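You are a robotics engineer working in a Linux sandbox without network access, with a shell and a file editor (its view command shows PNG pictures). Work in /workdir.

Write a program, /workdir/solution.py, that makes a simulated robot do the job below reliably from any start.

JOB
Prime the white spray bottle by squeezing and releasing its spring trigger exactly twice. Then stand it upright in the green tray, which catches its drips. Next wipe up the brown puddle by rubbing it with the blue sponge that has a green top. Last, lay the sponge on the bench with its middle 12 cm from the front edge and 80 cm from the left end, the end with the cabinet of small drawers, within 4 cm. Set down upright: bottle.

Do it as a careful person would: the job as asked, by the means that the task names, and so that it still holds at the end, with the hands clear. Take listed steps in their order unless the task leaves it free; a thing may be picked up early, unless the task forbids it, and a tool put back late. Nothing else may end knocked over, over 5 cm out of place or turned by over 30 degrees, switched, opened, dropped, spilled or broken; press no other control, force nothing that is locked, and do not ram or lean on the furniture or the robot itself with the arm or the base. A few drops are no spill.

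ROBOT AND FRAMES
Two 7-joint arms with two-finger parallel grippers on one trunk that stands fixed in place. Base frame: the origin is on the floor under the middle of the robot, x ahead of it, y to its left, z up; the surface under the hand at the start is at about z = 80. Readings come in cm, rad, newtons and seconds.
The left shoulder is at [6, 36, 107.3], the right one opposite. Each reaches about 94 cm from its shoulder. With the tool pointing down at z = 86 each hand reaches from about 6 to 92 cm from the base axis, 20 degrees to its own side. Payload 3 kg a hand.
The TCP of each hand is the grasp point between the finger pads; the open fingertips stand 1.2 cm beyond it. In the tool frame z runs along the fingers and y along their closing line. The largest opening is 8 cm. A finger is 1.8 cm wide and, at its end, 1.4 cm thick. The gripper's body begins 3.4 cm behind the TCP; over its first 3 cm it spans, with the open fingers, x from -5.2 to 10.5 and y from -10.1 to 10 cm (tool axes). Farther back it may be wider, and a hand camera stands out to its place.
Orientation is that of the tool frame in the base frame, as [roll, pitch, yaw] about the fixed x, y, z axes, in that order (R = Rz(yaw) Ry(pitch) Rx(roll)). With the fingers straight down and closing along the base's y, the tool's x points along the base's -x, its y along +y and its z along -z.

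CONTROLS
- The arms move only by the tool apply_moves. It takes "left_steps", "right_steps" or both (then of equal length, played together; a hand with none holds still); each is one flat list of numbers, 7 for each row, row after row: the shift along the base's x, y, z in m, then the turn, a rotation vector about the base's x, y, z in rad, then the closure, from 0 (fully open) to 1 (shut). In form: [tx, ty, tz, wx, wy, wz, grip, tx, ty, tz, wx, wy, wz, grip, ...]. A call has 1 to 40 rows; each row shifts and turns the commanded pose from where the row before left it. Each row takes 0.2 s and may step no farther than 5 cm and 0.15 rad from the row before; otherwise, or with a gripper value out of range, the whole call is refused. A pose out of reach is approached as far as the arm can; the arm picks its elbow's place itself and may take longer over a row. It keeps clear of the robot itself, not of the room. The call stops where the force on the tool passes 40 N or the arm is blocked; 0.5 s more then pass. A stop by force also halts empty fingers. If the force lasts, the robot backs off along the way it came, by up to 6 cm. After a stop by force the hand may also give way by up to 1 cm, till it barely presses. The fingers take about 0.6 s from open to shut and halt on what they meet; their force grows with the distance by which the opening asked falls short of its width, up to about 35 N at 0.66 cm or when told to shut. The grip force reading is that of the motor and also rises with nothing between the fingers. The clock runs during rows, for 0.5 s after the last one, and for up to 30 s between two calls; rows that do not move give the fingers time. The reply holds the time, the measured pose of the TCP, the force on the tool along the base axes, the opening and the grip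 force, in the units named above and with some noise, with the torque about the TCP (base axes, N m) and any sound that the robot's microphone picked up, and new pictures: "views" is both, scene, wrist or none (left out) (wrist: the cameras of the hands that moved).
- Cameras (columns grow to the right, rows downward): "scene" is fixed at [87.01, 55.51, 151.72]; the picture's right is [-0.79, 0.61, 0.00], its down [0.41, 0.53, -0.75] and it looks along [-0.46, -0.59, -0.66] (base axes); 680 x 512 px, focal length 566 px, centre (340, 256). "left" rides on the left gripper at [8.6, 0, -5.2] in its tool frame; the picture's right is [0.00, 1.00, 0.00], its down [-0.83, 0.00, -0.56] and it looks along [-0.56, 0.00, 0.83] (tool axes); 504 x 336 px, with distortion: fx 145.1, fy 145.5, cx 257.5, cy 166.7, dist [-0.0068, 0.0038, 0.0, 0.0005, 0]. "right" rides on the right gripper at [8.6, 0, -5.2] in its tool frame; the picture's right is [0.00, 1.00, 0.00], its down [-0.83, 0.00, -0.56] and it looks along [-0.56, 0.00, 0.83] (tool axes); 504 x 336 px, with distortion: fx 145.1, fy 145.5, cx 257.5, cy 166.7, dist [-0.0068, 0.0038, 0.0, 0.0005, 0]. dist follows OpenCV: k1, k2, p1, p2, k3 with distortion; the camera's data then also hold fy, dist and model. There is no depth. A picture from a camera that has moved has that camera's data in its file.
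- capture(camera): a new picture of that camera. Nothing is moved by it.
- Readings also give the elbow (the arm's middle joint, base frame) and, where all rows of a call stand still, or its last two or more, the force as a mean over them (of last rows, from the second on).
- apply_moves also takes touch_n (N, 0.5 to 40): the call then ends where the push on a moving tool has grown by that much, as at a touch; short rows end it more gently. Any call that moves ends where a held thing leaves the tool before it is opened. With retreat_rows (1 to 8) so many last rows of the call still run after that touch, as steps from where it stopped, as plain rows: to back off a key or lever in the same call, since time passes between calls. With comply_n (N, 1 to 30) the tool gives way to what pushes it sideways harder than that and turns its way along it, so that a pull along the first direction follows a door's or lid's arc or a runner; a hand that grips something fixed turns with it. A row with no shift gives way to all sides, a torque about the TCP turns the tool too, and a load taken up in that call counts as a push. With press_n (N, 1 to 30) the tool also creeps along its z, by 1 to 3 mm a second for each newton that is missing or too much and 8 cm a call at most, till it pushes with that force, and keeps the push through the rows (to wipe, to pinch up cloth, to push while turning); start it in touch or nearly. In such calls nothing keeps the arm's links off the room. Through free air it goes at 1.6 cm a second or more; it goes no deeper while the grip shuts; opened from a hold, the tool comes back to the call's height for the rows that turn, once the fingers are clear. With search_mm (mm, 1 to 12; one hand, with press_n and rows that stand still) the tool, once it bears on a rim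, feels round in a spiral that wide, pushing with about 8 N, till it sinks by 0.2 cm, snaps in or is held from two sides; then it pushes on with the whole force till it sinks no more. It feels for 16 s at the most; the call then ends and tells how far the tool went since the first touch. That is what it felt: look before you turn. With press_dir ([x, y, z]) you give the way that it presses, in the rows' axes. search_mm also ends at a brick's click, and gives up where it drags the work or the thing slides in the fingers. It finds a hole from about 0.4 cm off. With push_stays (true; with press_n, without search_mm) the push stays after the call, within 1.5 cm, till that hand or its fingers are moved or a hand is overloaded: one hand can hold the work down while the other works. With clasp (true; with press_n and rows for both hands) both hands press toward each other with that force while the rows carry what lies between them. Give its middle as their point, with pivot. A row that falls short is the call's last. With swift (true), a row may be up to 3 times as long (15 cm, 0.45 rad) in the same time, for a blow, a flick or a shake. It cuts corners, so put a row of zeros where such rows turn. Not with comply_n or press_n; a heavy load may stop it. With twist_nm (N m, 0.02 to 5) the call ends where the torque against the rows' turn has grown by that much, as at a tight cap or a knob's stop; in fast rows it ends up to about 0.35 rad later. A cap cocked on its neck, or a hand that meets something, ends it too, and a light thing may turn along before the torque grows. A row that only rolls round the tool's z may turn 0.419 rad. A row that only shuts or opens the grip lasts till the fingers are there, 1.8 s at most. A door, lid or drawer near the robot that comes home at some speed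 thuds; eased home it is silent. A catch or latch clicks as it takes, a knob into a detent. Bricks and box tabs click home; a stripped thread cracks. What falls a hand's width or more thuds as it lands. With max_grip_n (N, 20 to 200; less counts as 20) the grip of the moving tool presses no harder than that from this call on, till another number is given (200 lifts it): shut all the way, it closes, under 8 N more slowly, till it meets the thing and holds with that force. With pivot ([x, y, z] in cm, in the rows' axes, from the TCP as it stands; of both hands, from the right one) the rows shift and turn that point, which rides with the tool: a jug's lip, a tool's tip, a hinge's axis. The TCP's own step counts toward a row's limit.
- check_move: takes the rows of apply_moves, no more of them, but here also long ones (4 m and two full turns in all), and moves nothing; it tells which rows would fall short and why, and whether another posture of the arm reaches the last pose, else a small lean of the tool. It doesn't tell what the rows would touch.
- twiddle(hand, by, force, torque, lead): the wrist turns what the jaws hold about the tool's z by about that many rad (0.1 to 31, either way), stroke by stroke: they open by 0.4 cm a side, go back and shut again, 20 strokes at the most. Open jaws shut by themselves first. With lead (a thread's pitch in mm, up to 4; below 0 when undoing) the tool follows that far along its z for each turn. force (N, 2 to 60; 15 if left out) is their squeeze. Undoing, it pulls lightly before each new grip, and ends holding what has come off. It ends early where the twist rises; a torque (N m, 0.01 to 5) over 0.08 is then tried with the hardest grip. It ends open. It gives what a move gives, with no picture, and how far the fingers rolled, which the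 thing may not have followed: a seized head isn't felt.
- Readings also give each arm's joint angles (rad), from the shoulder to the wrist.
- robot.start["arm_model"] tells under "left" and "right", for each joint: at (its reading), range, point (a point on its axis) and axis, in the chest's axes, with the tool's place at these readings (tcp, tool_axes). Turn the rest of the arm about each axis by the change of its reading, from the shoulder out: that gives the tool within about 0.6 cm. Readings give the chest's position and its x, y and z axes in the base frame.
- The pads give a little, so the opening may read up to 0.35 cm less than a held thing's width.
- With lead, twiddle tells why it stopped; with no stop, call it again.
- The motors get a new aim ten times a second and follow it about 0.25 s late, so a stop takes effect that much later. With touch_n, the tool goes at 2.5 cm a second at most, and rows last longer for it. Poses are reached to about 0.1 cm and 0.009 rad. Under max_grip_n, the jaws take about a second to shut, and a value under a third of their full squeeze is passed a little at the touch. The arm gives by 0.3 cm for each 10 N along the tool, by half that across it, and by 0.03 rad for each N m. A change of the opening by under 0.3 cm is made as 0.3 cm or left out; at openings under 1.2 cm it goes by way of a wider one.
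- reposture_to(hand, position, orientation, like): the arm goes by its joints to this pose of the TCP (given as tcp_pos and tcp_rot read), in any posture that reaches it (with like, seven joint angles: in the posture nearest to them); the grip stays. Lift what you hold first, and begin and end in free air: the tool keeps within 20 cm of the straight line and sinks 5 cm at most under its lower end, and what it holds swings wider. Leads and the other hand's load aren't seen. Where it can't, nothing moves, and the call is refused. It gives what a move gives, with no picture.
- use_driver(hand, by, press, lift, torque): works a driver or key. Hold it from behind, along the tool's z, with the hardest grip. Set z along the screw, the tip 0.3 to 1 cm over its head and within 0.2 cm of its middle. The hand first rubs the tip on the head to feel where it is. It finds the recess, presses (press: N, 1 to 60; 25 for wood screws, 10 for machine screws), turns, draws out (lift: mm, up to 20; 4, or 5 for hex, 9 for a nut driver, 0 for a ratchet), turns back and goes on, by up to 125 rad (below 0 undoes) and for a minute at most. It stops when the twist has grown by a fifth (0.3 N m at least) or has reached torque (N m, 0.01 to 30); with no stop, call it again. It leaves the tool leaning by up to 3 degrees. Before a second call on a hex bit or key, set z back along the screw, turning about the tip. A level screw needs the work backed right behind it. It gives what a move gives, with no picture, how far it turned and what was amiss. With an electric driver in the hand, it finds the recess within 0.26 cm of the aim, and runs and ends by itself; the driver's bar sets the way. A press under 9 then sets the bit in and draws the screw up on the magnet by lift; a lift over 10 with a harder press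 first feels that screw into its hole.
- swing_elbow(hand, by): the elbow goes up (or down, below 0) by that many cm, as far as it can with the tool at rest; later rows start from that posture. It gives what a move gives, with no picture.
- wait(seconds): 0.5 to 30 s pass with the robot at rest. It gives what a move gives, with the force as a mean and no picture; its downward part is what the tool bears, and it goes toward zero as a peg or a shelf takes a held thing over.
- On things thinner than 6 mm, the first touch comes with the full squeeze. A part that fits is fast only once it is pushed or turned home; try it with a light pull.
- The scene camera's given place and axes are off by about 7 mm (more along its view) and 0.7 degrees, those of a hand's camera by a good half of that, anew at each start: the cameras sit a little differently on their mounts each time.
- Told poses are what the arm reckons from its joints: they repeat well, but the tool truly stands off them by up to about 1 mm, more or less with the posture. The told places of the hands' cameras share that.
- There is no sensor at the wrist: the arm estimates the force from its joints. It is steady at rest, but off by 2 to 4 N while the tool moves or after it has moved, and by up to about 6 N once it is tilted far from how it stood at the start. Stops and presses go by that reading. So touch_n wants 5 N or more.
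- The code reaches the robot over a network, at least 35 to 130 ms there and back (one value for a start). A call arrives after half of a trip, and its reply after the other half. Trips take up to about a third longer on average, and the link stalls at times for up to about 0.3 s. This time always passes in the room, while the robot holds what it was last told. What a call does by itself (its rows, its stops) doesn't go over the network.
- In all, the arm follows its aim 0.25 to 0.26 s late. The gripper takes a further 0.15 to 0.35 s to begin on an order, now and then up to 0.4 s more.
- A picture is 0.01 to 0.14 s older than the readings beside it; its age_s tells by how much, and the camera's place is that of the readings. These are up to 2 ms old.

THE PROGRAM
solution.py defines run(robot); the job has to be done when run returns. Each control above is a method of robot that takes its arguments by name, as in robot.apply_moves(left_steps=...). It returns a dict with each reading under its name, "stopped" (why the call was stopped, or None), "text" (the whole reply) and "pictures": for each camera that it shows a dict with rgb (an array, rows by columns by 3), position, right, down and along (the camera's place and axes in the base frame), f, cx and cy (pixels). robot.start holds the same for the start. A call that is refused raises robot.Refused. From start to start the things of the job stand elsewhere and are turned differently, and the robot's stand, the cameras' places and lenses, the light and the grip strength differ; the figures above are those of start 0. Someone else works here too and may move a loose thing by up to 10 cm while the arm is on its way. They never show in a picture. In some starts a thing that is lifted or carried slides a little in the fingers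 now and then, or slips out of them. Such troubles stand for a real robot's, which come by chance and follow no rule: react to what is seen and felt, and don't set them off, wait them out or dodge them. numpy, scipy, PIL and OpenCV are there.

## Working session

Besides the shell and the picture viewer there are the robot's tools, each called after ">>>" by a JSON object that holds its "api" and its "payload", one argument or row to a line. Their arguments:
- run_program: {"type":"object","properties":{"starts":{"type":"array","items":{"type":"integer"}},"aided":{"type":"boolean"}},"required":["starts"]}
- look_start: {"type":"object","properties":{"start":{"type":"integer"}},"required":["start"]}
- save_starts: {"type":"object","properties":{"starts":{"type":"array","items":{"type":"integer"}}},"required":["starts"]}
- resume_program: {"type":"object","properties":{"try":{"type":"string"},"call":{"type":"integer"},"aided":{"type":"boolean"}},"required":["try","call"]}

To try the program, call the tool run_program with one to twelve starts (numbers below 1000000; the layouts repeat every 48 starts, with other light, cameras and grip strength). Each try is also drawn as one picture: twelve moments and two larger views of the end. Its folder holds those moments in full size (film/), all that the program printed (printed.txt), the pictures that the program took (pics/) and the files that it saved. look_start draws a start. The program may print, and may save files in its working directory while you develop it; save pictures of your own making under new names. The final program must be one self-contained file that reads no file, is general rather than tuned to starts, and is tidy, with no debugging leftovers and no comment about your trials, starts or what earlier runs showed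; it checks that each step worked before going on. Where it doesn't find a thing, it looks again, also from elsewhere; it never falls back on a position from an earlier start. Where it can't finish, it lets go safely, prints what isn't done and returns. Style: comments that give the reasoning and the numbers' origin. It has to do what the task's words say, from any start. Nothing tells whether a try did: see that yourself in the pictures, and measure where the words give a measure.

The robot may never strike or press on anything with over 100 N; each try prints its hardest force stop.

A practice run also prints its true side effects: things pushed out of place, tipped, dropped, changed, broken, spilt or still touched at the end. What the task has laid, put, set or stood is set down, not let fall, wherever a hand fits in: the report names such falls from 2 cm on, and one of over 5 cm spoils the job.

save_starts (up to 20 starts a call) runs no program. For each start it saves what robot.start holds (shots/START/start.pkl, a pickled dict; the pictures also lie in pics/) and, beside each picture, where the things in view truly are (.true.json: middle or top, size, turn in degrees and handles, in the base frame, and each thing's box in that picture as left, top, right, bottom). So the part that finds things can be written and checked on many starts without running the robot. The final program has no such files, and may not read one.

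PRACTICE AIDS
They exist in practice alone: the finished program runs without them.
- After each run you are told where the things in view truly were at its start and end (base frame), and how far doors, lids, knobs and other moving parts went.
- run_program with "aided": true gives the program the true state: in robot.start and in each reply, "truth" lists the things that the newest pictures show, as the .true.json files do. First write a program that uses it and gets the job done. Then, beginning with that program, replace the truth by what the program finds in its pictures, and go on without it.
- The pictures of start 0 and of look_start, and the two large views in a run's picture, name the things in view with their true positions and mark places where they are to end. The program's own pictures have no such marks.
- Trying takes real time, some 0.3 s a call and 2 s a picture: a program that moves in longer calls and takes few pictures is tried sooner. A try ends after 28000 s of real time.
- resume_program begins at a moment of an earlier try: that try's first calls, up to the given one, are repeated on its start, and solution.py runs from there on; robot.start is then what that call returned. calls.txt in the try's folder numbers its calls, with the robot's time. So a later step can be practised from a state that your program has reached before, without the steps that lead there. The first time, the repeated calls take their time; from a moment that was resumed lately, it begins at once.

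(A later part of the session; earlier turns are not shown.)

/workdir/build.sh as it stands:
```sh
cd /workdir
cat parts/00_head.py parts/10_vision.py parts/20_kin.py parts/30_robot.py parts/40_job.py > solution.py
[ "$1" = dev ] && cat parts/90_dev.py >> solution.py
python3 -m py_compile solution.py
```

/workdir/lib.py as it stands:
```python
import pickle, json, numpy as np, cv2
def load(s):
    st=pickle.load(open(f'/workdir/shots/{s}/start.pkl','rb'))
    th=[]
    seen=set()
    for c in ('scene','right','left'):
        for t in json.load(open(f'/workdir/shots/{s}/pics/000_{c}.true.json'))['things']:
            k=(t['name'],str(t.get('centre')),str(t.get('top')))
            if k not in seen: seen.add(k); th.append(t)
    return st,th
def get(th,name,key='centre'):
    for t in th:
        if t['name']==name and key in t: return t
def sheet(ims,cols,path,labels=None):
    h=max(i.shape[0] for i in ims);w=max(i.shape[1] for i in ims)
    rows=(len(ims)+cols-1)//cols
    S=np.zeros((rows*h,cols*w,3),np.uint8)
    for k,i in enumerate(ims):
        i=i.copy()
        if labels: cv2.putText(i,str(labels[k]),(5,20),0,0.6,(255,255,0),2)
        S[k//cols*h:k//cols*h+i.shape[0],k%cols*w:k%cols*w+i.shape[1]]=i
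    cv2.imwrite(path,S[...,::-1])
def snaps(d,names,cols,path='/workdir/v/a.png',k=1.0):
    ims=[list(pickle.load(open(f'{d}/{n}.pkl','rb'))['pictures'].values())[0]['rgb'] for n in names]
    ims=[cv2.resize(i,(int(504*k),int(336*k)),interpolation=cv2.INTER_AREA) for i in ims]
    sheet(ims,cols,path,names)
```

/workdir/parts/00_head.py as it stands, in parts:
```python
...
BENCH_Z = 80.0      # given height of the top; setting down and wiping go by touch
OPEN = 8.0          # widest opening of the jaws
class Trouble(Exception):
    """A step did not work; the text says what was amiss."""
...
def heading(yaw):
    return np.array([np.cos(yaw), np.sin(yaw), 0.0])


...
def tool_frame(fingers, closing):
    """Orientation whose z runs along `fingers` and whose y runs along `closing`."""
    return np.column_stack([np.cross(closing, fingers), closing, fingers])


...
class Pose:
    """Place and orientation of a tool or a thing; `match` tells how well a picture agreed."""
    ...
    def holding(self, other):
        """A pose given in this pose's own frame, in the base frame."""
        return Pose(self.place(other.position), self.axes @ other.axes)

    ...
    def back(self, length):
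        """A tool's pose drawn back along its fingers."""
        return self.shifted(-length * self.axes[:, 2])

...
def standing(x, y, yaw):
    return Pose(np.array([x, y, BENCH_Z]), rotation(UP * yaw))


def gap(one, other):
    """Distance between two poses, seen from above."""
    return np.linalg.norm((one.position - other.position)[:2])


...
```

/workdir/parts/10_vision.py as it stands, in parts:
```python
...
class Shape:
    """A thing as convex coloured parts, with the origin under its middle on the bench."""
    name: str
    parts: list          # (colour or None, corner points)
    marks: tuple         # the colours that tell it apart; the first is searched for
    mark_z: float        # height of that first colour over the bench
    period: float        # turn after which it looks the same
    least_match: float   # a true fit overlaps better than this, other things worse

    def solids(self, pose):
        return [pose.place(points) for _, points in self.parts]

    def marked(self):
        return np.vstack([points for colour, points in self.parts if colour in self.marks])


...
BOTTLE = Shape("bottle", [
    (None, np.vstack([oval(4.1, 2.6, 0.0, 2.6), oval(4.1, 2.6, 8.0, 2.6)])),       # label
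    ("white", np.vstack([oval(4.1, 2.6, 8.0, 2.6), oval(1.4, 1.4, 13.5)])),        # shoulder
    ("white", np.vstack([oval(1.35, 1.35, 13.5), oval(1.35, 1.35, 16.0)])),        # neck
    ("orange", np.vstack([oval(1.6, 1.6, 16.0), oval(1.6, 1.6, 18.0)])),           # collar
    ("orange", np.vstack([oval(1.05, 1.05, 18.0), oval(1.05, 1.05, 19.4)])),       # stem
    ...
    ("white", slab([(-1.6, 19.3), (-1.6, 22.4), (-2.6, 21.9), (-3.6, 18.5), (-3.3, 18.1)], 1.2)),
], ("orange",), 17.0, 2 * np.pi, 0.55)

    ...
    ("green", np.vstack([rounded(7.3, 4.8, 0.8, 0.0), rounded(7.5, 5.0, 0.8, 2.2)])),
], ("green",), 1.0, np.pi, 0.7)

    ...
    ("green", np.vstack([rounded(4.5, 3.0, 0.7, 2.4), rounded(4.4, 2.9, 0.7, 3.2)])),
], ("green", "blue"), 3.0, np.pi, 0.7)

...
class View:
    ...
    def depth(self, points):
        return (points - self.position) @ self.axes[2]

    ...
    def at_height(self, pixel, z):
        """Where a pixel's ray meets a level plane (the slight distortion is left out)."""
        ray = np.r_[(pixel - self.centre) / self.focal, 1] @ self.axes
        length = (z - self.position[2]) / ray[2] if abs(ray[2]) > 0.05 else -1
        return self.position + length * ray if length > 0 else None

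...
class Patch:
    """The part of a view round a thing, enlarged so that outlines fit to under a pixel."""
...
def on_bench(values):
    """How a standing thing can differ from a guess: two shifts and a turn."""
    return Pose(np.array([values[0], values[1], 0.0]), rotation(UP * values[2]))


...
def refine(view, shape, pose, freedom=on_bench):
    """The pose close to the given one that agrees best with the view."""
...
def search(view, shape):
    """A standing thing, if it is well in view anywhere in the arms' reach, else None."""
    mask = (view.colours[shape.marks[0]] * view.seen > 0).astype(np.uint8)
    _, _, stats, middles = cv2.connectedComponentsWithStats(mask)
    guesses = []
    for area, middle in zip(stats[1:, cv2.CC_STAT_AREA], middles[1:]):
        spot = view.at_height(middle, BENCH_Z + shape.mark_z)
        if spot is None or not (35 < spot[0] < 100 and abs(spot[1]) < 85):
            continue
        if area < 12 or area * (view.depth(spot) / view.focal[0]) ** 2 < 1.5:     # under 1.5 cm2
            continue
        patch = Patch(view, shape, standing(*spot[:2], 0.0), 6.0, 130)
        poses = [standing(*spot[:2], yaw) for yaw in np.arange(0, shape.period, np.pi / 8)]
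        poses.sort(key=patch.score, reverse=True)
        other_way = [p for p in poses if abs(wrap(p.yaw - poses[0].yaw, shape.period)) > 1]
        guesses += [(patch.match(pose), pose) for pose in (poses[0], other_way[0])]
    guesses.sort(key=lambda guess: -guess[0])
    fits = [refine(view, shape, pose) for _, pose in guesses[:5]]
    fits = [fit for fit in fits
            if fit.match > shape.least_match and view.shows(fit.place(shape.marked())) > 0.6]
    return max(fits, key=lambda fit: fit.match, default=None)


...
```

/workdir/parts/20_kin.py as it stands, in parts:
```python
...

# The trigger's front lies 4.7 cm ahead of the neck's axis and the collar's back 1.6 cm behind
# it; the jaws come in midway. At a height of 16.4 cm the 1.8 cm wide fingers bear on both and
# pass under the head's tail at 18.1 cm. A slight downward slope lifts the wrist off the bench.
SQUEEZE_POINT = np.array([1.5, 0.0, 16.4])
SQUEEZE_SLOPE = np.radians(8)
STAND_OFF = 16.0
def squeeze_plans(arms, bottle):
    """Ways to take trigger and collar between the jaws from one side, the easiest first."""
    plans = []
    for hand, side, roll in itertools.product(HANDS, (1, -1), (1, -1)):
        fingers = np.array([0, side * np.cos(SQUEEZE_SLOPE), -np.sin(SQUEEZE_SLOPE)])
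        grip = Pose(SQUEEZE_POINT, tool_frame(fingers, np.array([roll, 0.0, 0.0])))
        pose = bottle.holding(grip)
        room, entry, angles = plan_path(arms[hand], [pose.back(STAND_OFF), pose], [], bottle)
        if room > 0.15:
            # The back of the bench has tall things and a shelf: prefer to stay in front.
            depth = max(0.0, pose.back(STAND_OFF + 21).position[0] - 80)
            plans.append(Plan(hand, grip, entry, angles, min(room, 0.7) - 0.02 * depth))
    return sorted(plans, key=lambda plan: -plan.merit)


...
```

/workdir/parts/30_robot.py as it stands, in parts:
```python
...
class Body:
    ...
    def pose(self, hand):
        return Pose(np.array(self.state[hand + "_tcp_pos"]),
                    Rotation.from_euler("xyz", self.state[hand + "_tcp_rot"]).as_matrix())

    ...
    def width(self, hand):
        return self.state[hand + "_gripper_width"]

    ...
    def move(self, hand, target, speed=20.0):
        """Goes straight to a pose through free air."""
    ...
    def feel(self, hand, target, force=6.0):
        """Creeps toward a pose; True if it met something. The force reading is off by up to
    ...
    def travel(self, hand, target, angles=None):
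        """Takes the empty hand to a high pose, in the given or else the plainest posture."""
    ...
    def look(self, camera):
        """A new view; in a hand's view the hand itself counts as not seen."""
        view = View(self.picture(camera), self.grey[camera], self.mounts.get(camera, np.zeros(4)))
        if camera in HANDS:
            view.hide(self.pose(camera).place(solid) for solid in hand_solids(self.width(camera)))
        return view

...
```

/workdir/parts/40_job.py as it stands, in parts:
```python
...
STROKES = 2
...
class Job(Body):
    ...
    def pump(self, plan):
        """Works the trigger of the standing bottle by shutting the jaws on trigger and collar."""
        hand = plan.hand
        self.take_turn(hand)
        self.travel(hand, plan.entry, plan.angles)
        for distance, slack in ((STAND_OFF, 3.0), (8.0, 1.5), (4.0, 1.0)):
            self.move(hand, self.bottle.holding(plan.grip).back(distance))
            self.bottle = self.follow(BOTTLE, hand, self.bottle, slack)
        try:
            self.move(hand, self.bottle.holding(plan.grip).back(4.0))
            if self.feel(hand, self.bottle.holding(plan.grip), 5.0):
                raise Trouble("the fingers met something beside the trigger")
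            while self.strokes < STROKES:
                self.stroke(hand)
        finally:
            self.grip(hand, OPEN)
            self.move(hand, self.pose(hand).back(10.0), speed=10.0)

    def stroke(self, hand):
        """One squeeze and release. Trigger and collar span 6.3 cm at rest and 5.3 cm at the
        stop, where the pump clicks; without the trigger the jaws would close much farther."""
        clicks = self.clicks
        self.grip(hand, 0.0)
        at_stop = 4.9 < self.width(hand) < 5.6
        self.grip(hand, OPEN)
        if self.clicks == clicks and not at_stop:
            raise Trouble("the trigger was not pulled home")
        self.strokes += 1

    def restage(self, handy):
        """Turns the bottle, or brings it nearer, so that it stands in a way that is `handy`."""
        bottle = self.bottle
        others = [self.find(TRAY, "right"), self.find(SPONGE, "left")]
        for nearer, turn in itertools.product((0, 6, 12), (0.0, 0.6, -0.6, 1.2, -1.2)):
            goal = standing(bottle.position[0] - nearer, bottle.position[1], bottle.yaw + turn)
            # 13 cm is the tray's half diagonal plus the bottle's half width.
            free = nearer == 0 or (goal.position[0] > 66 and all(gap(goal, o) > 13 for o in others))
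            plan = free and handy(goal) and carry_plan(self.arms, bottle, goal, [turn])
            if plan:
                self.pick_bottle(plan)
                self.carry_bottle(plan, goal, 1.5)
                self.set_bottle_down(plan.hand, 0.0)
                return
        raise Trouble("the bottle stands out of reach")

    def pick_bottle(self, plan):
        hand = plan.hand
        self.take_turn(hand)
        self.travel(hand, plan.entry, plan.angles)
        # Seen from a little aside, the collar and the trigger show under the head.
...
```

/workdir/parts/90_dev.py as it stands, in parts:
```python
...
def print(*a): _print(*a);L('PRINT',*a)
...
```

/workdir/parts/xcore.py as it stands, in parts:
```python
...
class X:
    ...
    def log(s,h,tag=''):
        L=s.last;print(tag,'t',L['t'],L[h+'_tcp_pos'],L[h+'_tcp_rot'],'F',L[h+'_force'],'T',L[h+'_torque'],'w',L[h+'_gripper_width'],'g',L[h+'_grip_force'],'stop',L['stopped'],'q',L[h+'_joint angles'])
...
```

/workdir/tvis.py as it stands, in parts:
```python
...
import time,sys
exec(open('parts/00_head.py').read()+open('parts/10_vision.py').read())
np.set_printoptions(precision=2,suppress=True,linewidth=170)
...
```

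View /workdir/v/a.png

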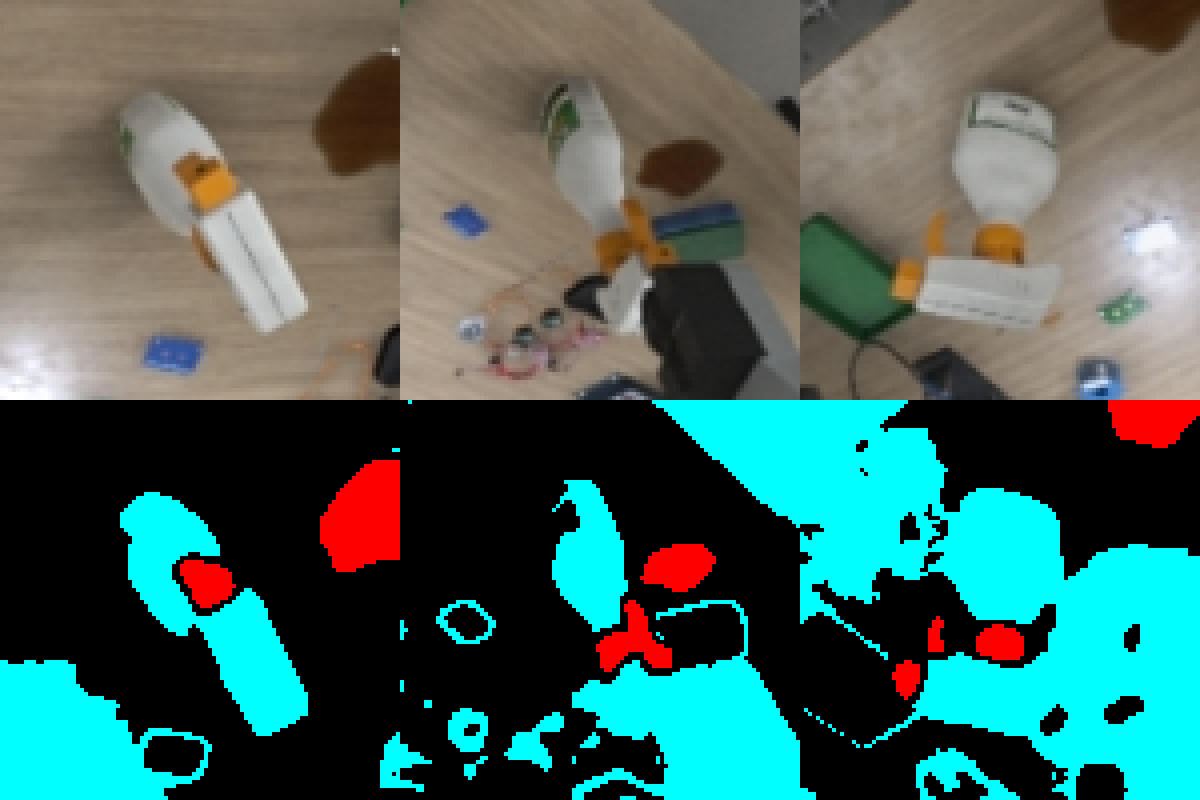

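```bash
cd /workdir && python3 - <<'E'
import re
p='parts/10_vision.py';s=open(p).read()
s=s.replace("""    mark_z: float        # height of that first colour over the bench
""","""    anchors: list        # where the middle of a blob of that colour may lie on the thing
""")
s=s.replace('''], ("orange",), 17.0, 2 * np.pi, 0.55)''','''], ("orange",), [(0, 0, 17.0), (2.5, 0, 18.0), (5.0, 0, 20.5)], 2 * np.pi, 0.55)''')
s=s.replace('''], ("green",), 1.0, np.pi, 0.7)''','''], ("green",), [(0, 0, 1.0)], np.pi, 0.7)''')
s=s.replace('''], ("green", "blue"), 3.0, np.pi, 0.7)''','''], ("green", "blue"), [(0, 0, 3.0)], np.pi, 0.7)''')
old=s[s.index("        spot = view.at_height(middle, BENCH_Z + shape.mark_z)"):s.index("        poses.sort(key=patch.score")]
new='''        spots = [view.at_height(middle, BENCH_Z + z) for _, _, z in shape.anchors]
        spot = spots[0]
        if any(s is None for s in spots) or not (35 < spot[0] < 100 and abs(spot[1]) < 85):
            continue
        if area < 12 or area * (view.depth(spot) / view.focal[0]) ** 2 < 1.5:     # under 1.5 cm2
            continue
        patch = Patch(view, shape, standing(*spot[:2], 0.0), 9.0, 150)
        poses = [standing(*(seen - anchor[0] * heading(yaw))[:2], yaw)
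                 for seen, anchor in zip(spots, shape.anchors)
                 for yaw in np.arange(0, shape.period, np.pi / 8)]
'''
s=s.replace(old,new)
open(p,'w').write(s)
E
cat tvis.py; cat > t3.py <<'E'
from lib import *
for s in range(48):
    st,th=load(s);b=get(th,'bench cleaner bottle');w=get(th,'workbench front strip','top')
    d=b['centre'][0]-w['top'][0]+12.5
    if d<7: print(s,round(d,1),b['yaw']+180,end=' | ')
E
python3 t3.py
```

```text
from lib import *
import time,sys
exec(open('parts/00_head.py').read()+open('parts/10_vision.py').read())
np.set_printoptions(precision=2,suppress=True,linewidth=170)
def tool(st,h): return np.array(st[h+'_tcp_pos']),Rotation.from_euler('xyz',st[h+'_tcp_rot']).as_matrix()
def true(th):
    b=get(th,'bench cleaner bottle');a=np.radians(b['yaw']+180);c=np.array(b['centre'])-.85*heading(a)
    t=get(th,'passed parts tray','top');sp=get(th,'sponge');k=np.array(sp['corners'])[:,:2]
    return {'bottle':standing(*c[:2],a),'tray':standing(*t['top'][:2],np.radians(t['yaw'])),'sponge':standing(*sp['centre'][:2],0)}
def views(st):
    V={}
    for c,p in st['pictures'].items():
        g=white_balance(p['rgb'])
        if c=='scene': V[c]=View(p,g)
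        else:
            P,R=tool(st,c);e=mount_error([p],P,R)
            V[c]=View(p,g,e);V[c].hide([s@R.T+P for s in hand_solids(8)])
    return V
if __name__=='__main__':
  for s in range(int(sys.argv[1]),int(sys.argv[2])):
    st,th=load(s);T=true(th);V=views(st);o=f'{s:2} '
    for sh,cams in ((BOTTLE,('scene','right')),(TRAY,('scene','right')),(SPONGE,('scene','left'))):
        for c in cams:
            f=search(V[c],sh)
            if f is None: o+='      none        ';continue
            e=f.position-T[sh.name].position
            o+=f'{e[0]:5.1f}{e[1]:5.1f}{np.degrees(wrap(f.yaw-T[sh.name].yaw,sh.period)):4.0f} {f.match:.2f}'[:19]+' '
        o+='|'
    print(o,flush=True)
0 5.3 9.0 | 4 4.5 323.0 | 6 4.2 146.0 | 7 2.7 94.0 | 19 6.8 171.0 | 26 3.8 82.0 | 33 6.7 153.0 | 35 4.9 347.0 | 39 5.9 126.0 | 40 3.9 288.0 | 45 6.3 225.0 | 46 6.2 255.0 | 
```

```bash
cd /workdir && python3 - <<'E'
p='parts/20_kin.py';s=open(p).read()
old=s[s.index("# The trigger's front lies"):s.index("SQUEEZE_SLOPE = ")]
new='''# The trigger's front lies 4.7 cm ahead of the neck's axis and the collar's back 1.6 cm behind
# it; the jaws come in midway. At a height of 15.9 cm the 1.8 cm wide fingers bear on both and
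# pass 1.3 cm under the head's tail. A slight downward slope lifts the wrist off the bench.
SQUEEZE_POINT = np.array([1.5, 0.0, 15.9])
'''
s=s.replace(old,new)
s=s.replace('''        grip = Pose(SQUEEZE_POINT, tool_frame(fingers, np.array([roll, 0.0, 0.0])))
''','''        grip = Pose(SQUEEZE_POINT, tool_frame(fingers, np.array([roll, 0.0, 0.0])))
        grip = grip.back(0.3)       # the pads' middle lies that far beyond the TCP
''')
open(p,'w').write(s)
p='parts/40_job.py';s=open(p).read()
old=s[s.index("        try:\n            self.move(hand, self.bottle.holding(plan.grip).back(4.0))"):s.index("    def restage(")]
new='''        self.move(hand, self.bottle.holding(plan.grip).back(4.0))
        if self.feel(hand, self.bottle.holding(plan.grip), 5.0):
            self.move(hand, self.pose(hand).back(8.0), speed=10.0)
            raise Trouble("the fingers met something beside the trigger")
        try:
            while self.strokes < STROKES:
                self.stroke(plan)
        finally:
            self.leave_trigger(plan)

    def stroke(self, plan):
        """One squeeze and release. Trigger and collar span 6.3 cm at rest and about 4.9 cm at
        the stop, where the pump clicks; without the trigger the jaws would close to 3.2 cm."""
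        clicks = self.clicks
        self.grip(plan.hand, 0.0)
        at_stop = 4.2 < self.width(plan.hand) < 5.3
        self.grip(plan.hand, OPEN)
        if self.clicks == clicks and not at_stop:
            raise Trouble("the trigger was not pulled home")
        self.strokes += 1
        # Both jaws move but only the trigger yields, so the bottle walks on by half its travel.
        self.bottle = self.bottle.holding(on_bench([0.7, 0, 0]))
        self.centre_on_trigger(plan)

    def centre_on_trigger(self, plan):
        """Keeps the open jaws evenly round the bottle, so that it leans on neither finger."""
        for _ in range(4):
            self.move(plan.hand, self.bottle.holding(plan.grip), speed=3.0, slack=0.15)
            if self.bottle_shift(plan.hand) < 0.25:
                return

    def leave_trigger(self, plan):
        """Draws the fingers out, watching that they don't take the bottle along."""
        for _ in range(3):
            self.move(plan.hand, self.pose(plan.hand).back(3.0), speed=4.0)
            if self.bottle_shift(plan.hand) < 1.0:
                break
            self.centre_on_trigger(plan)
        self.move(plan.hand, self.pose(plan.hand).back(8.0), speed=10.0)

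    def bottle_shift(self, hand):
        """Takes a close look at the bottle; returns how far it is from where it was thought."""
        thought, seen = self.bottle, refine(self.look(hand), BOTTLE, self.bottle)
        if seen.match > BOTTLE.least_match:
            self.bottle = seen
        return gap(thought, self.bottle)

'''
s=s.replace(old,new)
s=s.replace("speed=3.0, slack=0.15)","speed=3.0)")
open(p,'w').write(s)
E
sh build.sh dev
cat > lg.sh <<'E'
# compact log view
sed -E 's/ F \[[^]]*, ([^],]*)\]/ Fz \1/; s/ TRUE \[[^]]*\]//; s/ +/ /g' "$1"/log.txt | grep -v ' wait ' | cut -c1-${2:-170}
E
```

```text
(no output)
```

>>> {"api": "run_program", "payload": {
  "starts": [3],
  "aided": true
}}

```text
start 3: the program ran to its end; ended at 159 s after 109 calls; force stops 0; side effects: none; picture: runs/011_start3/film.png
truly, at the start (base frame, cm): bench cleaner bottle trigger middle [64.5, -13.6, 98.0], turned to -0.0 degrees (shut 0.0, open 20.0); bench cleaner bottle middle [67.0, -11.8, 91.2], turned 36.0 degrees; passed parts tray top [73.0, -36.9, 80.3], turned 4.0 degrees; sponge middle [70.5, 13.9, 81.6]; workbench front strip top [67.5, 15.0, 80.0], turned -90.0 degrees; passed parts tray middle [73.0, -36.9, 81.1], turned 4.0 degrees; splitter board middle [86.5, -7.5, 80.4], turned -102.0 degrees; power bank middle [86.1, 18.7, 80.7], turned -85.0 degrees; splitter board middle [94.0, -15.0, 80.4], turned -82.0 degrees; soldering iron middle [97.3, -38.0, 84.0], turned -90.0 degrees; cable tie middle [86.6, 6.5, 80.2], turned 91.0 degrees
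truly, at the end (base frame, cm): bench cleaner bottle trigger middle [68.1, -37.3, 98.4], turned to -0.0 degrees (shut 0.0, open 20.0); bench cleaner bottle middle [71.1, -37.1, 91.6], turned 4.0 degrees; passed parts tray top [73.0, -36.9, 80.3], turned 4.0 degrees; sponge middle [67.4, 25.4, 81.6]; workbench front strip top [67.5, 15.0, 80.0], turned -90.0 degrees
truly, parts that move: bench cleaner bottle trigger turns from 0 (shut) to 20 (open) degrees: -0 at the start, -0 to 20 on the way, -0 at the end
Done.
```

```bash
cd /workdir && sh lg.sh runs/011_start3
```

```text
1 1.8 get_ready/rise/move apply r [62.15, -22.57, 119.94] Fz 0.4 w 8.0 g 0.1 
2 3.2 get_ready/rise/move apply l [58.79, 18.74, 119.97] Fz 0.7 w 8.0 g 0.1 
3 5.7 get_ready/calibrate/travel repos r [42.18, -57.95, 119.99] Fz 1.1 w 8.0 g 0.1 
5 8.0 get_ready/calibrate/travel repos l [41.93, 58.13, 119.91] Fz -0.8 w 8.0 g 0.1 
7 11.1 prime/find/travel repos r [65.03, -22.1, 119.98] Fz 1.4 w 8.0 g 0.0 
 search 8 bottle [ 67.86 -11.25 80. ] yaw -144 tilt 0 m 0.68 0 ERR [0.17 0.05 0.05] 0
9 15.4 prime/pump/travel repos r [54.56, -2.63, 120.08] Fz 1.2 w 8.0 g 0.0 
10 18.0 prime/pump/move apply r [57.15, 0.9, 98.19] Fz 1.3 w 8.0 g 0.1 
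 track 11 bottle [ 67.88 -11.46 80. ] yaw -145 tilt 0 m 0.84 0 ERR [ 0.19 -0.16 0.05] -1
12 19.7 prime/pump/move apply r [61.97, -5.61, 97.03] Fz 1.6 w 8.0 g 0.1 
 track 13 bottle [ 67.78 -11.32 80. ] yaw -142 tilt 0 m 0.86 0 ERR [ 0.09 -0.02 0.05] 2
14 21.7 prime/pump/move apply r [63.99, -8.76, 96.41] Fz 2.8 w 8.0 g 0.0 
 track 15 bottle [ 67.77 -11.33 80. ] yaw -143 tilt 0 m 0.86 0 ERR [ 0.08 -0.03 0.05] 1
16 22.8 prime/pump/move apply r [64.01, -8.89, 96.52] Fz 1.3 w 8.0 g 0.1 
17 25.3 prime/pump/feel apply r [66.38, -11.98, 95.97] Fz 1.9 w 8.0 g 0.0 
18 27.4 pump/stroke/grip apply r [66.41, -11.95, 95.97] Fz 1.5 w 4.93 g 38.4 click 
20 30.0 pump/stroke/grip apply r [66.39, -11.97, 95.97] Fz 2.2 w 8.0 g 0.0 
22 32.4 stroke/centre_on_trigger/move apply r [65.85, -12.46, 95.94] Fz 2.3 w 8.0 g 0.0 
 refine 23 bottle [ 66.88 -11.96 80. ] yaw -145 tilt 0 m 0.80 0 ERR [ 0.1 -0.06 0.05] -1
24 33.7 stroke/centre_on_trigger/move apply r [65.45, -12.56, 95.95] Fz 1.2 w 8.0 g 0.1 
 refine 25 bottle [ 66.88 -11.97 80. ] yaw -145 tilt 0 m 0.84 0 ERR [ 0.09 -0.07 0.05] -1
26 36.1 pump/stroke/grip apply r [65.5, -12.52, 95.95] Fz 1.7 w 4.94 g 38.7 click 
28 38.8 pump/stroke/grip apply r [65.49, -12.53, 95.94] Fz 2.0 w 8.0 g 0.2 
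30 41.0 stroke/centre_on_trigger/move apply r [64.88, -12.98, 95.96] Fz 1.6 w 8.0 g 0.0 
 refine 31 bottle [ 66.05 -12.45 80. ] yaw -145 tilt 0 m 0.81 0 ERR [ 0.16 -0.04 0.05] 0
32 42.1 stroke/centre_on_trigger/move apply r [64.7, -13.05, 95.96] Fz 0.5 w 8.0 g 0.0 
 refine 33 bottle [ 66.06 -12.44 80. ] yaw -145 tilt 0 m 0.83 0 ERR [ 0.16 -0.02 0.05] -0
34 44.2 pump/leave_trigger/move apply r [63.01, -10.66, 96.28] Fz 1.0 w 8.0 g 0.1 
 refine 35 bottle [ 65.98 -12.44 80. ] yaw -144 tilt 0 m 0.85 0 ERR [ 0.09 -0.03 0.05] 1
36 46.5 pump/leave_trigger/move apply r [58.44, -4.21, 97.44] Fz 0.8 w 8.0 g 0.1 
37 48.1 travel/rise/move apply r [58.43, -4.16, 106.0] Fz 2.4 w 8.0 g 0.0 
38 50.0 travel/rise/move apply r [57.58, -5.32, 120.0] Fz 1.5 w 8.0 g 0.1 
39 52.6 stand_in_tray/find/travel repos r [65.04, -21.96, 120.06] Fz 0.9 w 8.0 g 0.1 
 search 40 bottle [ 66.09 -12.33 80. ] yaw -145 tilt 0 m 0.67 0 ERR [0.19 0.08 0.05] -0
 search 41 tray [ 72.94 -36.91 80. ] yaw 4 tilt 0 m 0.98 None ERR [-0.06 -0.01 0. ] -0
42 55.5 stand_in_tray/pick_bottle/travel repos r [63.68, -13.23, 120.02] Fz 2.0 w 8.0 g 0.0 
43 57.2 stand_in_tray/pick_bottle/move apply r [63.18, -8.25, 110.46] Fz 0.2 w 8.0 g 0.0 
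 track 44 bottle [ 66.12 -12.36 80. ] yaw -145 tilt 0 m 0.75 0 ERR [0.23 0.05 0.05] -0
45 58.6 stand_in_tray/pick_bottle/move apply r [63.92, -9.06, 105.5] Fz 0.7 w 8.0 g 0.1 
 track 46 bottle [ 66.12 -12.38 80. ] yaw -145 tilt 0 m 0.91 0 ERR [0.22 0.03 0.05] -0
47 59.9 stand_in_tray/pick_bottle/move apply r [66.11, -12.47, 105.47] Fz 2.2 w 8.0 g 0.0 
48 62.9 stand_in_tray/pick_bottle/feel apply r [66.08, -12.32, 100.54] Fz 2.7 w 8.0 g 0.1 
49 64.8 stand_in_tray/pick_bottle/grip apply r [66.1, -12.35, 100.56] Fz 2.0 w 2.41 g 39.0 
51 67.3 stand_in_tray/carry_bottle/move apply r [66.13, -12.33, 104.31] Fz -3.0 w 2.39 g 39.1 
 refine 52 bottle [ 66.29 -12.26 83.89] yaw -145 tilt 1 m 0.95 0 ERR [0.29 0.15 0.14] -0
53 70.4 stand_in_tray/carry_bottle/move apply r [69.61, -24.68, 104.18] Fz -4.6 w 2.39 g 39.1 
 refine 54 bottle [ 69.64 -24.64 83.7 ] yaw -161 tilt 0 m 0.95 0 ERR [0.23 0.09 0.05] -0
55 73.3 stand_in_tray/carry_bottle/move apply r [72.86, -36.92, 104.31] Fz -4.0 w 2.39 g 39.4 
 refine 56 bottle [ 73.45 -36.88 84.03] yaw -177 tilt 2 m 0.95 0 ERR [ 0.8 -0.02 0.28] 0
 track 57 tray [ 72.93 -37.03 80. ] yaw 4 tilt 0 m 0.91 None ERR [-0.07 -0.13 0. ] -0
58 74.5 stand_in_tray/centre_over_tray/move apply r [72.93, -37.08, 104.12] Fz -3.3 w 2.39 g 39.0 
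 refine 59 bottle [ 72.67 -37.06 83.83] yaw -176 tilt 1 m 0.96 2 ERR [ 0.32 -0.02 0.28] -0
 track 60 tray [ 72.91 -37.02 80. ] yaw 3 tilt 0 m 0.91 None ERR [-0.09 -0.12 0. ] -1
61 77.4 stand_in_tray/set_bottle_down/feel apply r [72.96, -37.09, 101.05] Fz -3.4 w 2.39 g 39.1 stopped in row 7 (right hand): the force on the tool changed by as much a
62 78.4 stand_in_tray/set_bottle_down/feel apply r [72.94, -37.05, 101.04] Fz -0.8 w 2.39 g 38.5 stopped in row 2 (right hand): the force on the tool changed by as much a
63 80.3 set_bottle_down/let_go/grip apply r [72.95, -37.04, 100.99] Fz 2.7 w 8.0 g 0.0 
65 82.9 set_bottle_down/let_go/move apply r [72.95, -37.03, 106.02] Fz 0.6 w 8.0 g 0.1 
66 84.9 travel/rise/move apply r [67.05, -36.93, 120.01] Fz 1.6 w 8.0 g 0.0 
67 86.1 stand_in_tray/find/travel repos r [65.05, -21.95, 119.97] Fz 0.4 w 8.0 g 0.1 
 search 68 bottle [ 72.38 -37.34 80. ] yaw -175 tilt 0 m 0.78 0 ERR [ 0.43 -0.3 -0.35] 1
 search 69 tray [ 72.94 -36.86 80. ] yaw 4 tilt 0 m 0.92 None ERR [-0.06 0.04 0. ] -0
70 88.8 measure_bench/take_turn/travel repos r [41.92, -58.08, 119.99] Fz 0.0 w 8.0 g 0.0 
71 91.6 wipe/measure_bench/travel repos l [59.97, 72.01, 120.05] Fz 0.9 w 8.0 g 0.0 
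73 94.3 wipe/find_puddle/travel repos l [60.05, 20.13, 120.05] Fz -0.4 w 8.0 g 0.0 
 search 75 sponge [70.55 13.47 80. ] yaw 149 tilt 0 m 0.92 83.2 ERR [ 0.05 -0.43 0. ] 
76 96.2 wipe/pick_sponge/travel repos l [64.56, 15.68, 119.97] Fz 0.2 w 8.0 g 0.1 
77 99.7 wipe/pick_sponge/move apply l [70.57, 13.37, 96.26] Fz 2.0 w 8.0 g 0.1 
 track 78 sponge [70.41 13.85 80. ] yaw 149 tilt 0 m 0.91 83.2 ERR [-0.09 -0.05 0. ] 
79 101.4 wipe/pick_sponge/move apply l [70.36, 13.85, 86.7] Fz -0.8 w 8.0 g 0.0 
 track 80 sponge [70.42 13.91 80. ] yaw 148 tilt 0 m 0.93 83.2 ERR [-0.08 0.01 0. ] 
81 102.5 wipe/pick_sponge/move apply l [70.4, 13.95, 86.7] Fz 0.6 w 8.0 g 0.2 
82 105.2 wipe/pick_sponge/feel apply l [70.43, 13.92, 82.16] Fz 1.1 w 8.0 g 0.1 
83 107.4 wipe/pick_sponge/grip apply l [70.42, 13.92, 82.24] Fz 1.4 w 3.02 g 10.9 
85 109.7 rub/carry_sponge/move apply l [70.39, 13.9, 84.65] Fz -0.2 w 3.0 g 11.1 
86 111.3 rub/carry_sponge/move apply l [68.16, 9.31, 84.71] Fz 0.3 w 3.0 g 11.7 
87 112.8 rub/carry_sponge/move apply l [65.83, 4.95, 84.67] Fz 0.9 w 3.0 g 11.7 
88 115.1 rub/lower_sponge/feel apply l [65.87, 4.91, 82.09] Fz 1.2 w 3.02 g 11.9 stopped in row 6 (left hand): the force on the tool changed by as much as was asked; the 
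89 115.9 rub/lower_sponge/feel apply l [65.87, 4.92, 82.03] Fz 5.1 w 3.02 g 12.4 
90 124.5 _run_code/wipe/rub apply l [68.74, 4.98, 81.85] Fz 6.2 w 3.02 g 11.7 
91 126.6 _run_code/wipe/rub apply l [65.87, 4.74, 81.85] Fz 4.3 w 3.02 g 11.7 
92 135.2 _run_code/wipe/rub apply l [68.73, 4.99, 81.83] Fz 4.6 w 3.02 g 11.8 
93 137.4 _run_code/wipe/rub apply l [65.82, 4.79, 81.84] Fz 4.5 w 3.02 g 11.6 
94 138.5 wipe/carry_sponge/move apply l [65.85, 4.96, 84.41] Fz 0.0 w 3.0 g 11.4 
95 140.3 wipe/carry_sponge/move apply l [67.15, 11.75, 84.69] Fz 0.0 w 3.0 g 11.2 
96 142.1 wipe/carry_sponge/move apply l [68.59, 18.6, 84.66] Fz 0.8 w 3.0 g 11.5 
 wet 97 (0, '')
98 143.2 lay_sponge/carry_sponge/move apply l [68.59, 18.59, 84.67] Fz 0.7 w 3.0 g 11.6 
99 144.5 lay_sponge/carry_sponge/move apply l [68.08, 22.0, 84.74] Fz -0.4 w 3.0 g 11.1 
100 145.9 lay_sponge/carry_sponge/move apply l [67.32, 25.32, 84.74] Fz -0.8 w 3.0 g 11.2 
101 148.1 lay_sponge/lower_sponge/feel apply l [67.42, 25.3, 82.16] Fz 1.7 w 3.02 g 11.4 stopped in row 6 (left hand): the force on the tool changed by as much as was ask
102 148.8 lay_sponge/lower_sponge/feel apply l [67.32, 25.32, 81.98] Fz 4.5 w 3.02 g 11.7 
103 150.4 lay_sponge/let_go/grip apply l [67.22, 25.37, 81.77] Fz 0.0 w 8.0 g 0.0 
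105 153.1 lay_sponge/let_go/move apply l [67.22, 25.35, 86.77] Fz -0.2 w 8.0 g 0.0 
106 155.4 travel/rise/move apply l [67.21, 25.39, 106.01] Fz -0.5 w 8.0 g 0.0 
107 157.4 travel/rise/move apply l [67.18, 25.3, 119.99] Fz -0.6 w 8.0 g 0.0 
108 158.7 lay_sponge/find/travel repos l [59.99, 19.98, 119.98] Fz 0.0 w 8.0 g 0.0 
 search 109 sponge [67.47 25.05 80. ] yaw -179 tilt 0 m 0.90 83.2 ERR [ 0.07 -0.35 0. ] 
PRINT Done.
mounts {'right': array([-0.15, -0.6 , -0.06, -0. ]), 'left': array([ 0.26, -0.37, 0.02, 0. ])} corner (array([ 55.4 , 105.35, 80. ]), np.float64(0.0)) clicks 2 strokes 2 
```

View /workdir/runs/011_start3/film.png

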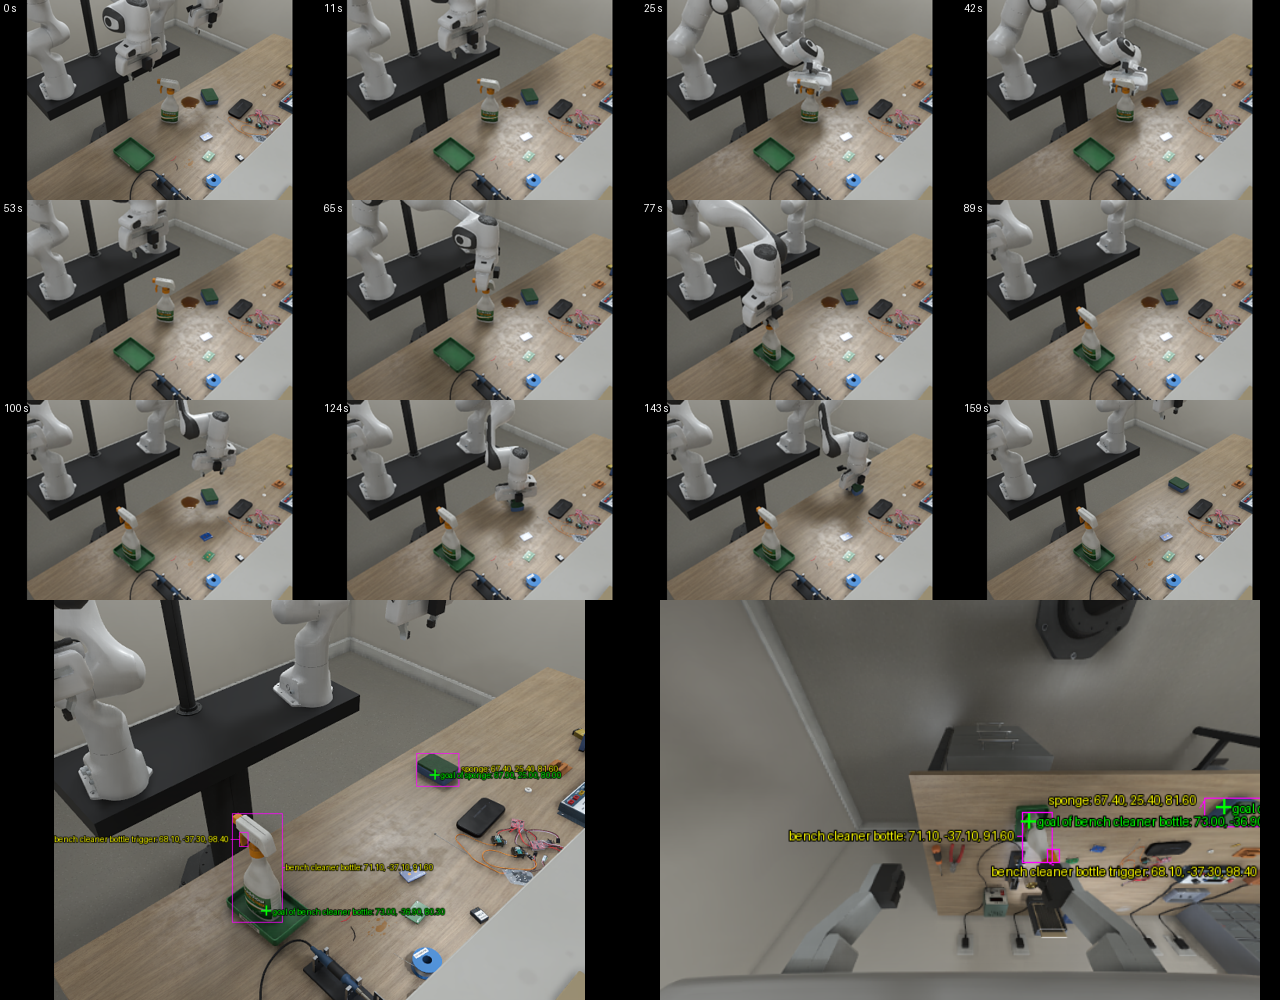

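>>> {"api": "run_program", "payload": {
  "starts": [21,16,9,7,13,26],
  "aided": true
}}

```text
start 21: the program ran to its end; ended at 122 s after 69 calls; force stops 0; side effects: sponge was laid on the spill, not wiped over it; picture: runs/012_start21/film.png
truly, at the start (base frame, cm): bench cleaner bottle trigger middle [79.3, -15.8, 98.0], turned to -0.0 degrees (shut 0.0, open 20.0); bench cleaner bottle middle [80.2, -18.7, 91.2], turned -73.0 degrees; passed parts tray top [69.0, -25.2, 80.3], turned 86.0 degrees; sponge middle [77.0, 20.0, 81.6]; workbench front strip top [72.5, 20.0, 80.0], turned -90.0 degrees; passed parts tray middle [69.0, -25.2, 81.1], turned 86.0 degrees
truly, at the end (base frame, cm): bench cleaner bottle trigger middle [76.8, -16.8, 98.0], turned to -0.0 degrees (shut 0.0, open 20.0); bench cleaner bottle middle [79.3, -18.7, 91.2], turned -37.0 degrees; passed parts tray top [69.0, -25.2, 80.3], turned 86.0 degrees; sponge middle [77.0, 20.0, 81.6]; workbench front strip top [72.5, 20.0, 80.0], turned -90.0 degrees; passed parts tray middle [69.0, -25.2, 81.1], turned 86.0 degrees
truly, parts that move: bench cleaner bottle trigger turns from 0 (shut) to 20 (open) degrees: -0 at the start, -0 to -0 on the way, -0 at the end
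prime: the bottle has been moved
prime: the bottle has been moved
prime: the bottle has been moved
prime: the bottle has been moved
prime: the bottle has been moved
Not done: prime, stand_in_tray, wipe, lay_sponge

start 16: the program ran to its end; ended at 252 s after 148 calls; force stops 0; side effects: sprayer tipped; sponge was laid on the spill, not wiped over it; picture: runs/012_start16/film.png
truly, at the start (base frame, cm): bench cleaner bottle trigger middle [82.8, -5.9, 98.0], turned to -0.0 degrees (shut 0.0, open 20.0); bench cleaner bottle middle [79.7, -6.1, 91.2], turned -177.0 degrees; passed parts tray top [72.1, -22.0, 80.3], turned 130.0 degrees; sponge middle [72.0, 25.0, 81.6]; workbench front strip top [67.5, 25.0, 80.0], turned -90.0 degrees; passed parts tray middle [72.1, -22.0, 81.1], turned 130.0 degrees; splitter board middle [86.5, 2.5, 80.4], turned -102.0 degrees; soldering iron middle [97.3, -28.0, 84.0], turned -90.0 degrees
truly, at the end (base frame, cm): bench cleaner bottle trigger middle [47.2, -14.9, 80.4], turned to -0.0 degrees (shut 0.0, open 20.0); bench cleaner bottle middle [54.4, -14.0, 81.8], turned 72.0 degrees; passed parts tray top [72.9, -22.7, 80.3], turned 132.0 degrees; sponge middle [72.0, 25.0, 81.6]; workbench front strip top [67.5, 25.0, 80.0], turned -90.0 degrees
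truly, parts that move: bench cleaner bottle trigger turns from 0 (shut) to 20 (open) degrees: -0 at the start, -0 to 20 on the way, -0 at the end; soldering station switch turns from 0 (shut) to 24 (open) degrees: -0 at the start, -0 to -0 on the way, -0 at the end
stand_in_tray: the tray is not where it was
stand_in_tray: the bottle is not where it was
stand_in_tray: the bottle is not where it was
stand_in_tray: the bottle is not where it was
stand_in_tray: the bottle is not where it was
Not done: stand_in_tray, wipe, lay_sponge

start 9: the program ran to its end; ended at 217 s after 137 calls; force stops 1, the hardest at 40 N; side effects: none; picture: runs/012_start9/film.png
truly, at the start (base frame, cm): bench cleaner bottle trigger middle [71.7, -11.3, 98.0], turned to -0.0 degrees (shut 0.0, open 20.0); bench cleaner bottle middle [70.2, -14.0, 91.2], turned -119.0 degrees; passed parts tray top [66.8, -44.9, 80.3], turned -137.0 degrees; sponge middle [77.0, 20.0, 81.6]; workbench front strip top [72.5, 20.0, 80.0], turned -90.0 degrees; passed parts tray middle [66.8, -44.9, 81.1], turned -137.0 degrees; power bank middle [91.1, 23.7, 80.7], turned -84.0 degrees; cable tie middle [91.6, 11.5, 80.2], turned 91.0 degrees
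truly, at the end (base frame, cm): bench cleaner bottle trigger middle [69.6, -42.6, 98.4], turned to -0.0 degrees (shut 0.0, open 20.0); bench cleaner bottle middle [67.3, -44.7, 91.6], turned -138.0 degrees; passed parts tray top [66.8, -44.9, 80.3], turned -137.0 degrees; sponge middle [72.0, 29.7, 81.6]; workbench front strip top [72.5, 20.0, 80.0], turned -90.0 degrees
truly, parts that move: bench cleaner bottle trigger turns from 0 (shut) to 20 (open) degrees: -0 at the start, -0 to 20 on the way, -0 at the end; number two servo shaft turns from -90 (shut) to 90 (open) degrees: 20 at the start, 20 to 20 on the way, 20 at the end
stand_in_tray: the right hand was stopped in row 5 (right hand): the force on the tool passed its limit at 40 N (the readings are from after the stop); the commanded pose is now the measured one
stand_in_tray: the right hand was stopped in row 7 (right hand): the held thing left the tool; the commanded pose is now the measured one
Done.

start 7: the program ran to its end; ended at 87 s after 45 calls; force stops 0; side effects: sponge was laid on the spill, not wiped over it; picture: runs/012_start7/film.png
truly, at the start (base frame, cm): bench cleaner bottle trigger middle [52.5, -26.4, 98.0], turned to -0.0 degrees (shut 0.0, open 20.0); bench cleaner bottle middle [52.7, -29.5, 91.2], turned -86.0 degrees; passed parts tray top [65.6, -16.9, 80.3], turned -97.0 degrees; sponge middle [67.0, 15.0, 81.6]; workbench front strip top [62.5, 15.0, 80.0], turned -90.0 degrees; power bank middle [81.1, 18.7, 80.7], turned -85.0 degrees; passed parts tray middle [65.6, -16.9, 81.1], turned -97.0 degrees; cable tie middle [81.6, 6.5, 80.2], turned 91.0 degrees; small nylon gear middle [83.0, 37.0, 80.4], turned -90.0 degrees; big speed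 controller middle [88.5, 22.9, 80.5], turned -63.0 degrees; number two micro servo middle [88.5, 14.8, 80.6], turned -39.0 degrees; brass standoff middle [79.7, 43.3, 80.2], turned -50.0 degrees; servo lead middle [86.7, 8.7, 80.3]; soldering iron middle [92.3, -38.0, 84.0], turned -90.0 degrees; signal lead middle [92.7, 21.7, 80.3]
truly, at the end (base frame, cm): bench cleaner bottle trigger middle [52.5, -26.4, 98.0], turned to -0.0 degrees (shut 0.0, open 20.0); bench cleaner bottle middle [52.7, -29.5, 91.2], turned -86.0 degrees; passed parts tray top [65.6, -16.9, 80.3], turned -97.0 degrees; sponge middle [67.0, 15.0, 81.6]; workbench front strip top [62.5, 15.0, 80.0], turned -90.0 degrees
truly, parts that move: bench cleaner bottle trigger turns from 0 (shut) to 20 (open) degrees: -0 at the start, -0 to -0 on the way, -0 at the end
prime: the left hand can't reach its place
prime: the left hand can't reach its place
prime: the left hand can't reach its place
prime: the left hand can't reach its place
prime: the left hand can't reach its place
Not done: prime, stand_in_tray, wipe, lay_sponge

start 13: the program ran to its end; ended at 1082 s after 489 calls; force stops 0; side effects: none; picture: runs/012_start13/film.png
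truly, at the start (base frame, cm): bench cleaner bottle trigger middle [79.6, 8.5, 98.0], turned to -0.0 degrees (shut 0.0, open 20.0); bench cleaner bottle middle [78.9, 5.5, 91.2], turned -104.0 degrees; passed parts tray top [67.3, -19.1, 80.3], turned 30.0 degrees; sponge middle [72.0, 20.0, 81.6]; workbench front strip top [67.5, 20.0, 80.0], turned -90.0 degrees; passed parts tray middle [67.3, -19.1, 81.1], turned 30.0 degrees; wire offcut middle [85.0, -21.1, 80.1], turned -80.0 degrees; wire offcut middle [88.5, -23.1, 80.1], turned -30.0 degrees; splitter board middle [86.5, -2.5, 80.4], turned -102.0 degrees; splitter board middle [94.0, -10.0, 80.4], turned -82.0 degrees; soldering iron middle [97.3, -33.0, 84.0], turned -90.0 degrees; cable tie middle [86.6, 11.5, 80.2], turned 91.0 degrees
truly, at the end (base frame, cm): bench cleaner bottle trigger middle [70.9, -17.1, 98.4], turned to -0.0 degrees (shut 0.0, open 20.0); bench cleaner bottle middle [68.3, -18.7, 91.6], turned -148.0 degrees; passed parts tray top [67.3, -19.1, 80.3], turned 30.0 degrees; sponge middle [68.8, 24.1, 81.6]; workbench front strip top [67.5, 20.0, 80.0], turned -90.0 degrees; power bank middle [86.1, 23.7, 80.7], turned -85.0 degrees
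truly, parts that move: bench cleaner bottle trigger turns from 0 (shut) to 20 (open) degrees: -0 at the start, -0 to 20 on the way, -0 at the end; number two servo shaft turns from -90 (shut) to 90 (open) degrees: 20 at the start, 20 to 20 on the way, 20 at the end
stand_in_tray: the tray is not where it was
wipe: some of the puddle is left
wipe: some of the puddle is left
wipe: some of the puddle is left
wipe: some of the puddle is left
wipe: some of the puddle is left
Not done: wipe, lay_sponge

start 26: the program ran to its end; ended at 160 s after 102 calls; force stops 0; side effects: sponge was laid on the spill, not wiped over it; picture: runs/012_start26/film.png
truly, at the start (base frame, cm): bench cleaner bottle trigger middle [54.2, -17.1, 98.0], turned to -0.0 degrees (shut 0.0, open 20.0); bench cleaner bottle middle [53.8, -20.2, 91.2], turned -98.0 degrees; passed parts tray top [67.6, -29.6, 80.3], turned 112.0 degrees; sponge middle [67.3, 13.8, 81.6]; workbench front strip top [62.5, 15.0, 80.0], turned -90.0 degrees; passed parts tray middle [67.6, -29.6, 81.1], turned 112.0 degrees; power bank middle [81.1, 18.7, 80.7], turned -85.0 degrees; small nylon gear middle [83.0, 37.0, 80.4], turned -90.0 degrees; wire offcut middle [80.0, -26.1, 80.1], turned -80.0 degrees; brass standoff middle [79.7, 43.3, 80.2], turned -50.0 degrees; cable tie middle [81.6, 6.5, 80.2], turned 91.0 degrees; big speed controller middle [88.5, 22.9, 80.5], turned -63.0 degrees; number two micro servo middle [88.5, 14.8, 80.6], turned -39.0 degrees; servo lead middle [86.7, 8.7, 80.3]; splitter board middle [81.5, -7.5, 80.4], turned -102.0 degrees; signal lead middle [92.7, 21.7, 80.3]
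truly, at the end (base frame, cm): bench cleaner bottle trigger middle [54.4, -15.4, 98.0], turned to -0.0 degrees (shut 0.0, open 20.0); bench cleaner bottle middle [54.0, -18.5, 91.2], turned -98.0 degrees; passed parts tray top [67.6, -29.6, 80.3], turned 112.0 degrees; sponge middle [67.3, 13.8, 81.6]; workbench front strip top [62.5, 15.0, 80.0], turned -90.0 degrees; passed parts tray middle [67.6, -29.6, 81.1], turned 112.0 degrees
truly, parts that move: bench cleaner bottle trigger turns from 0 (shut) to 20 (open) degrees: -0 at the start, -0 to 20 on the way, -0 at the end
stand_in_tray: the bottle is not where it was
stand_in_tray: the bottle is not where it was
stand_in_tray: the bottle is not where it was
stand_in_tray: the bottle is not where it was
stand_in_tray: the bottle is not where it was
Not done: stand_in_tray, wipe, lay_sponge
```

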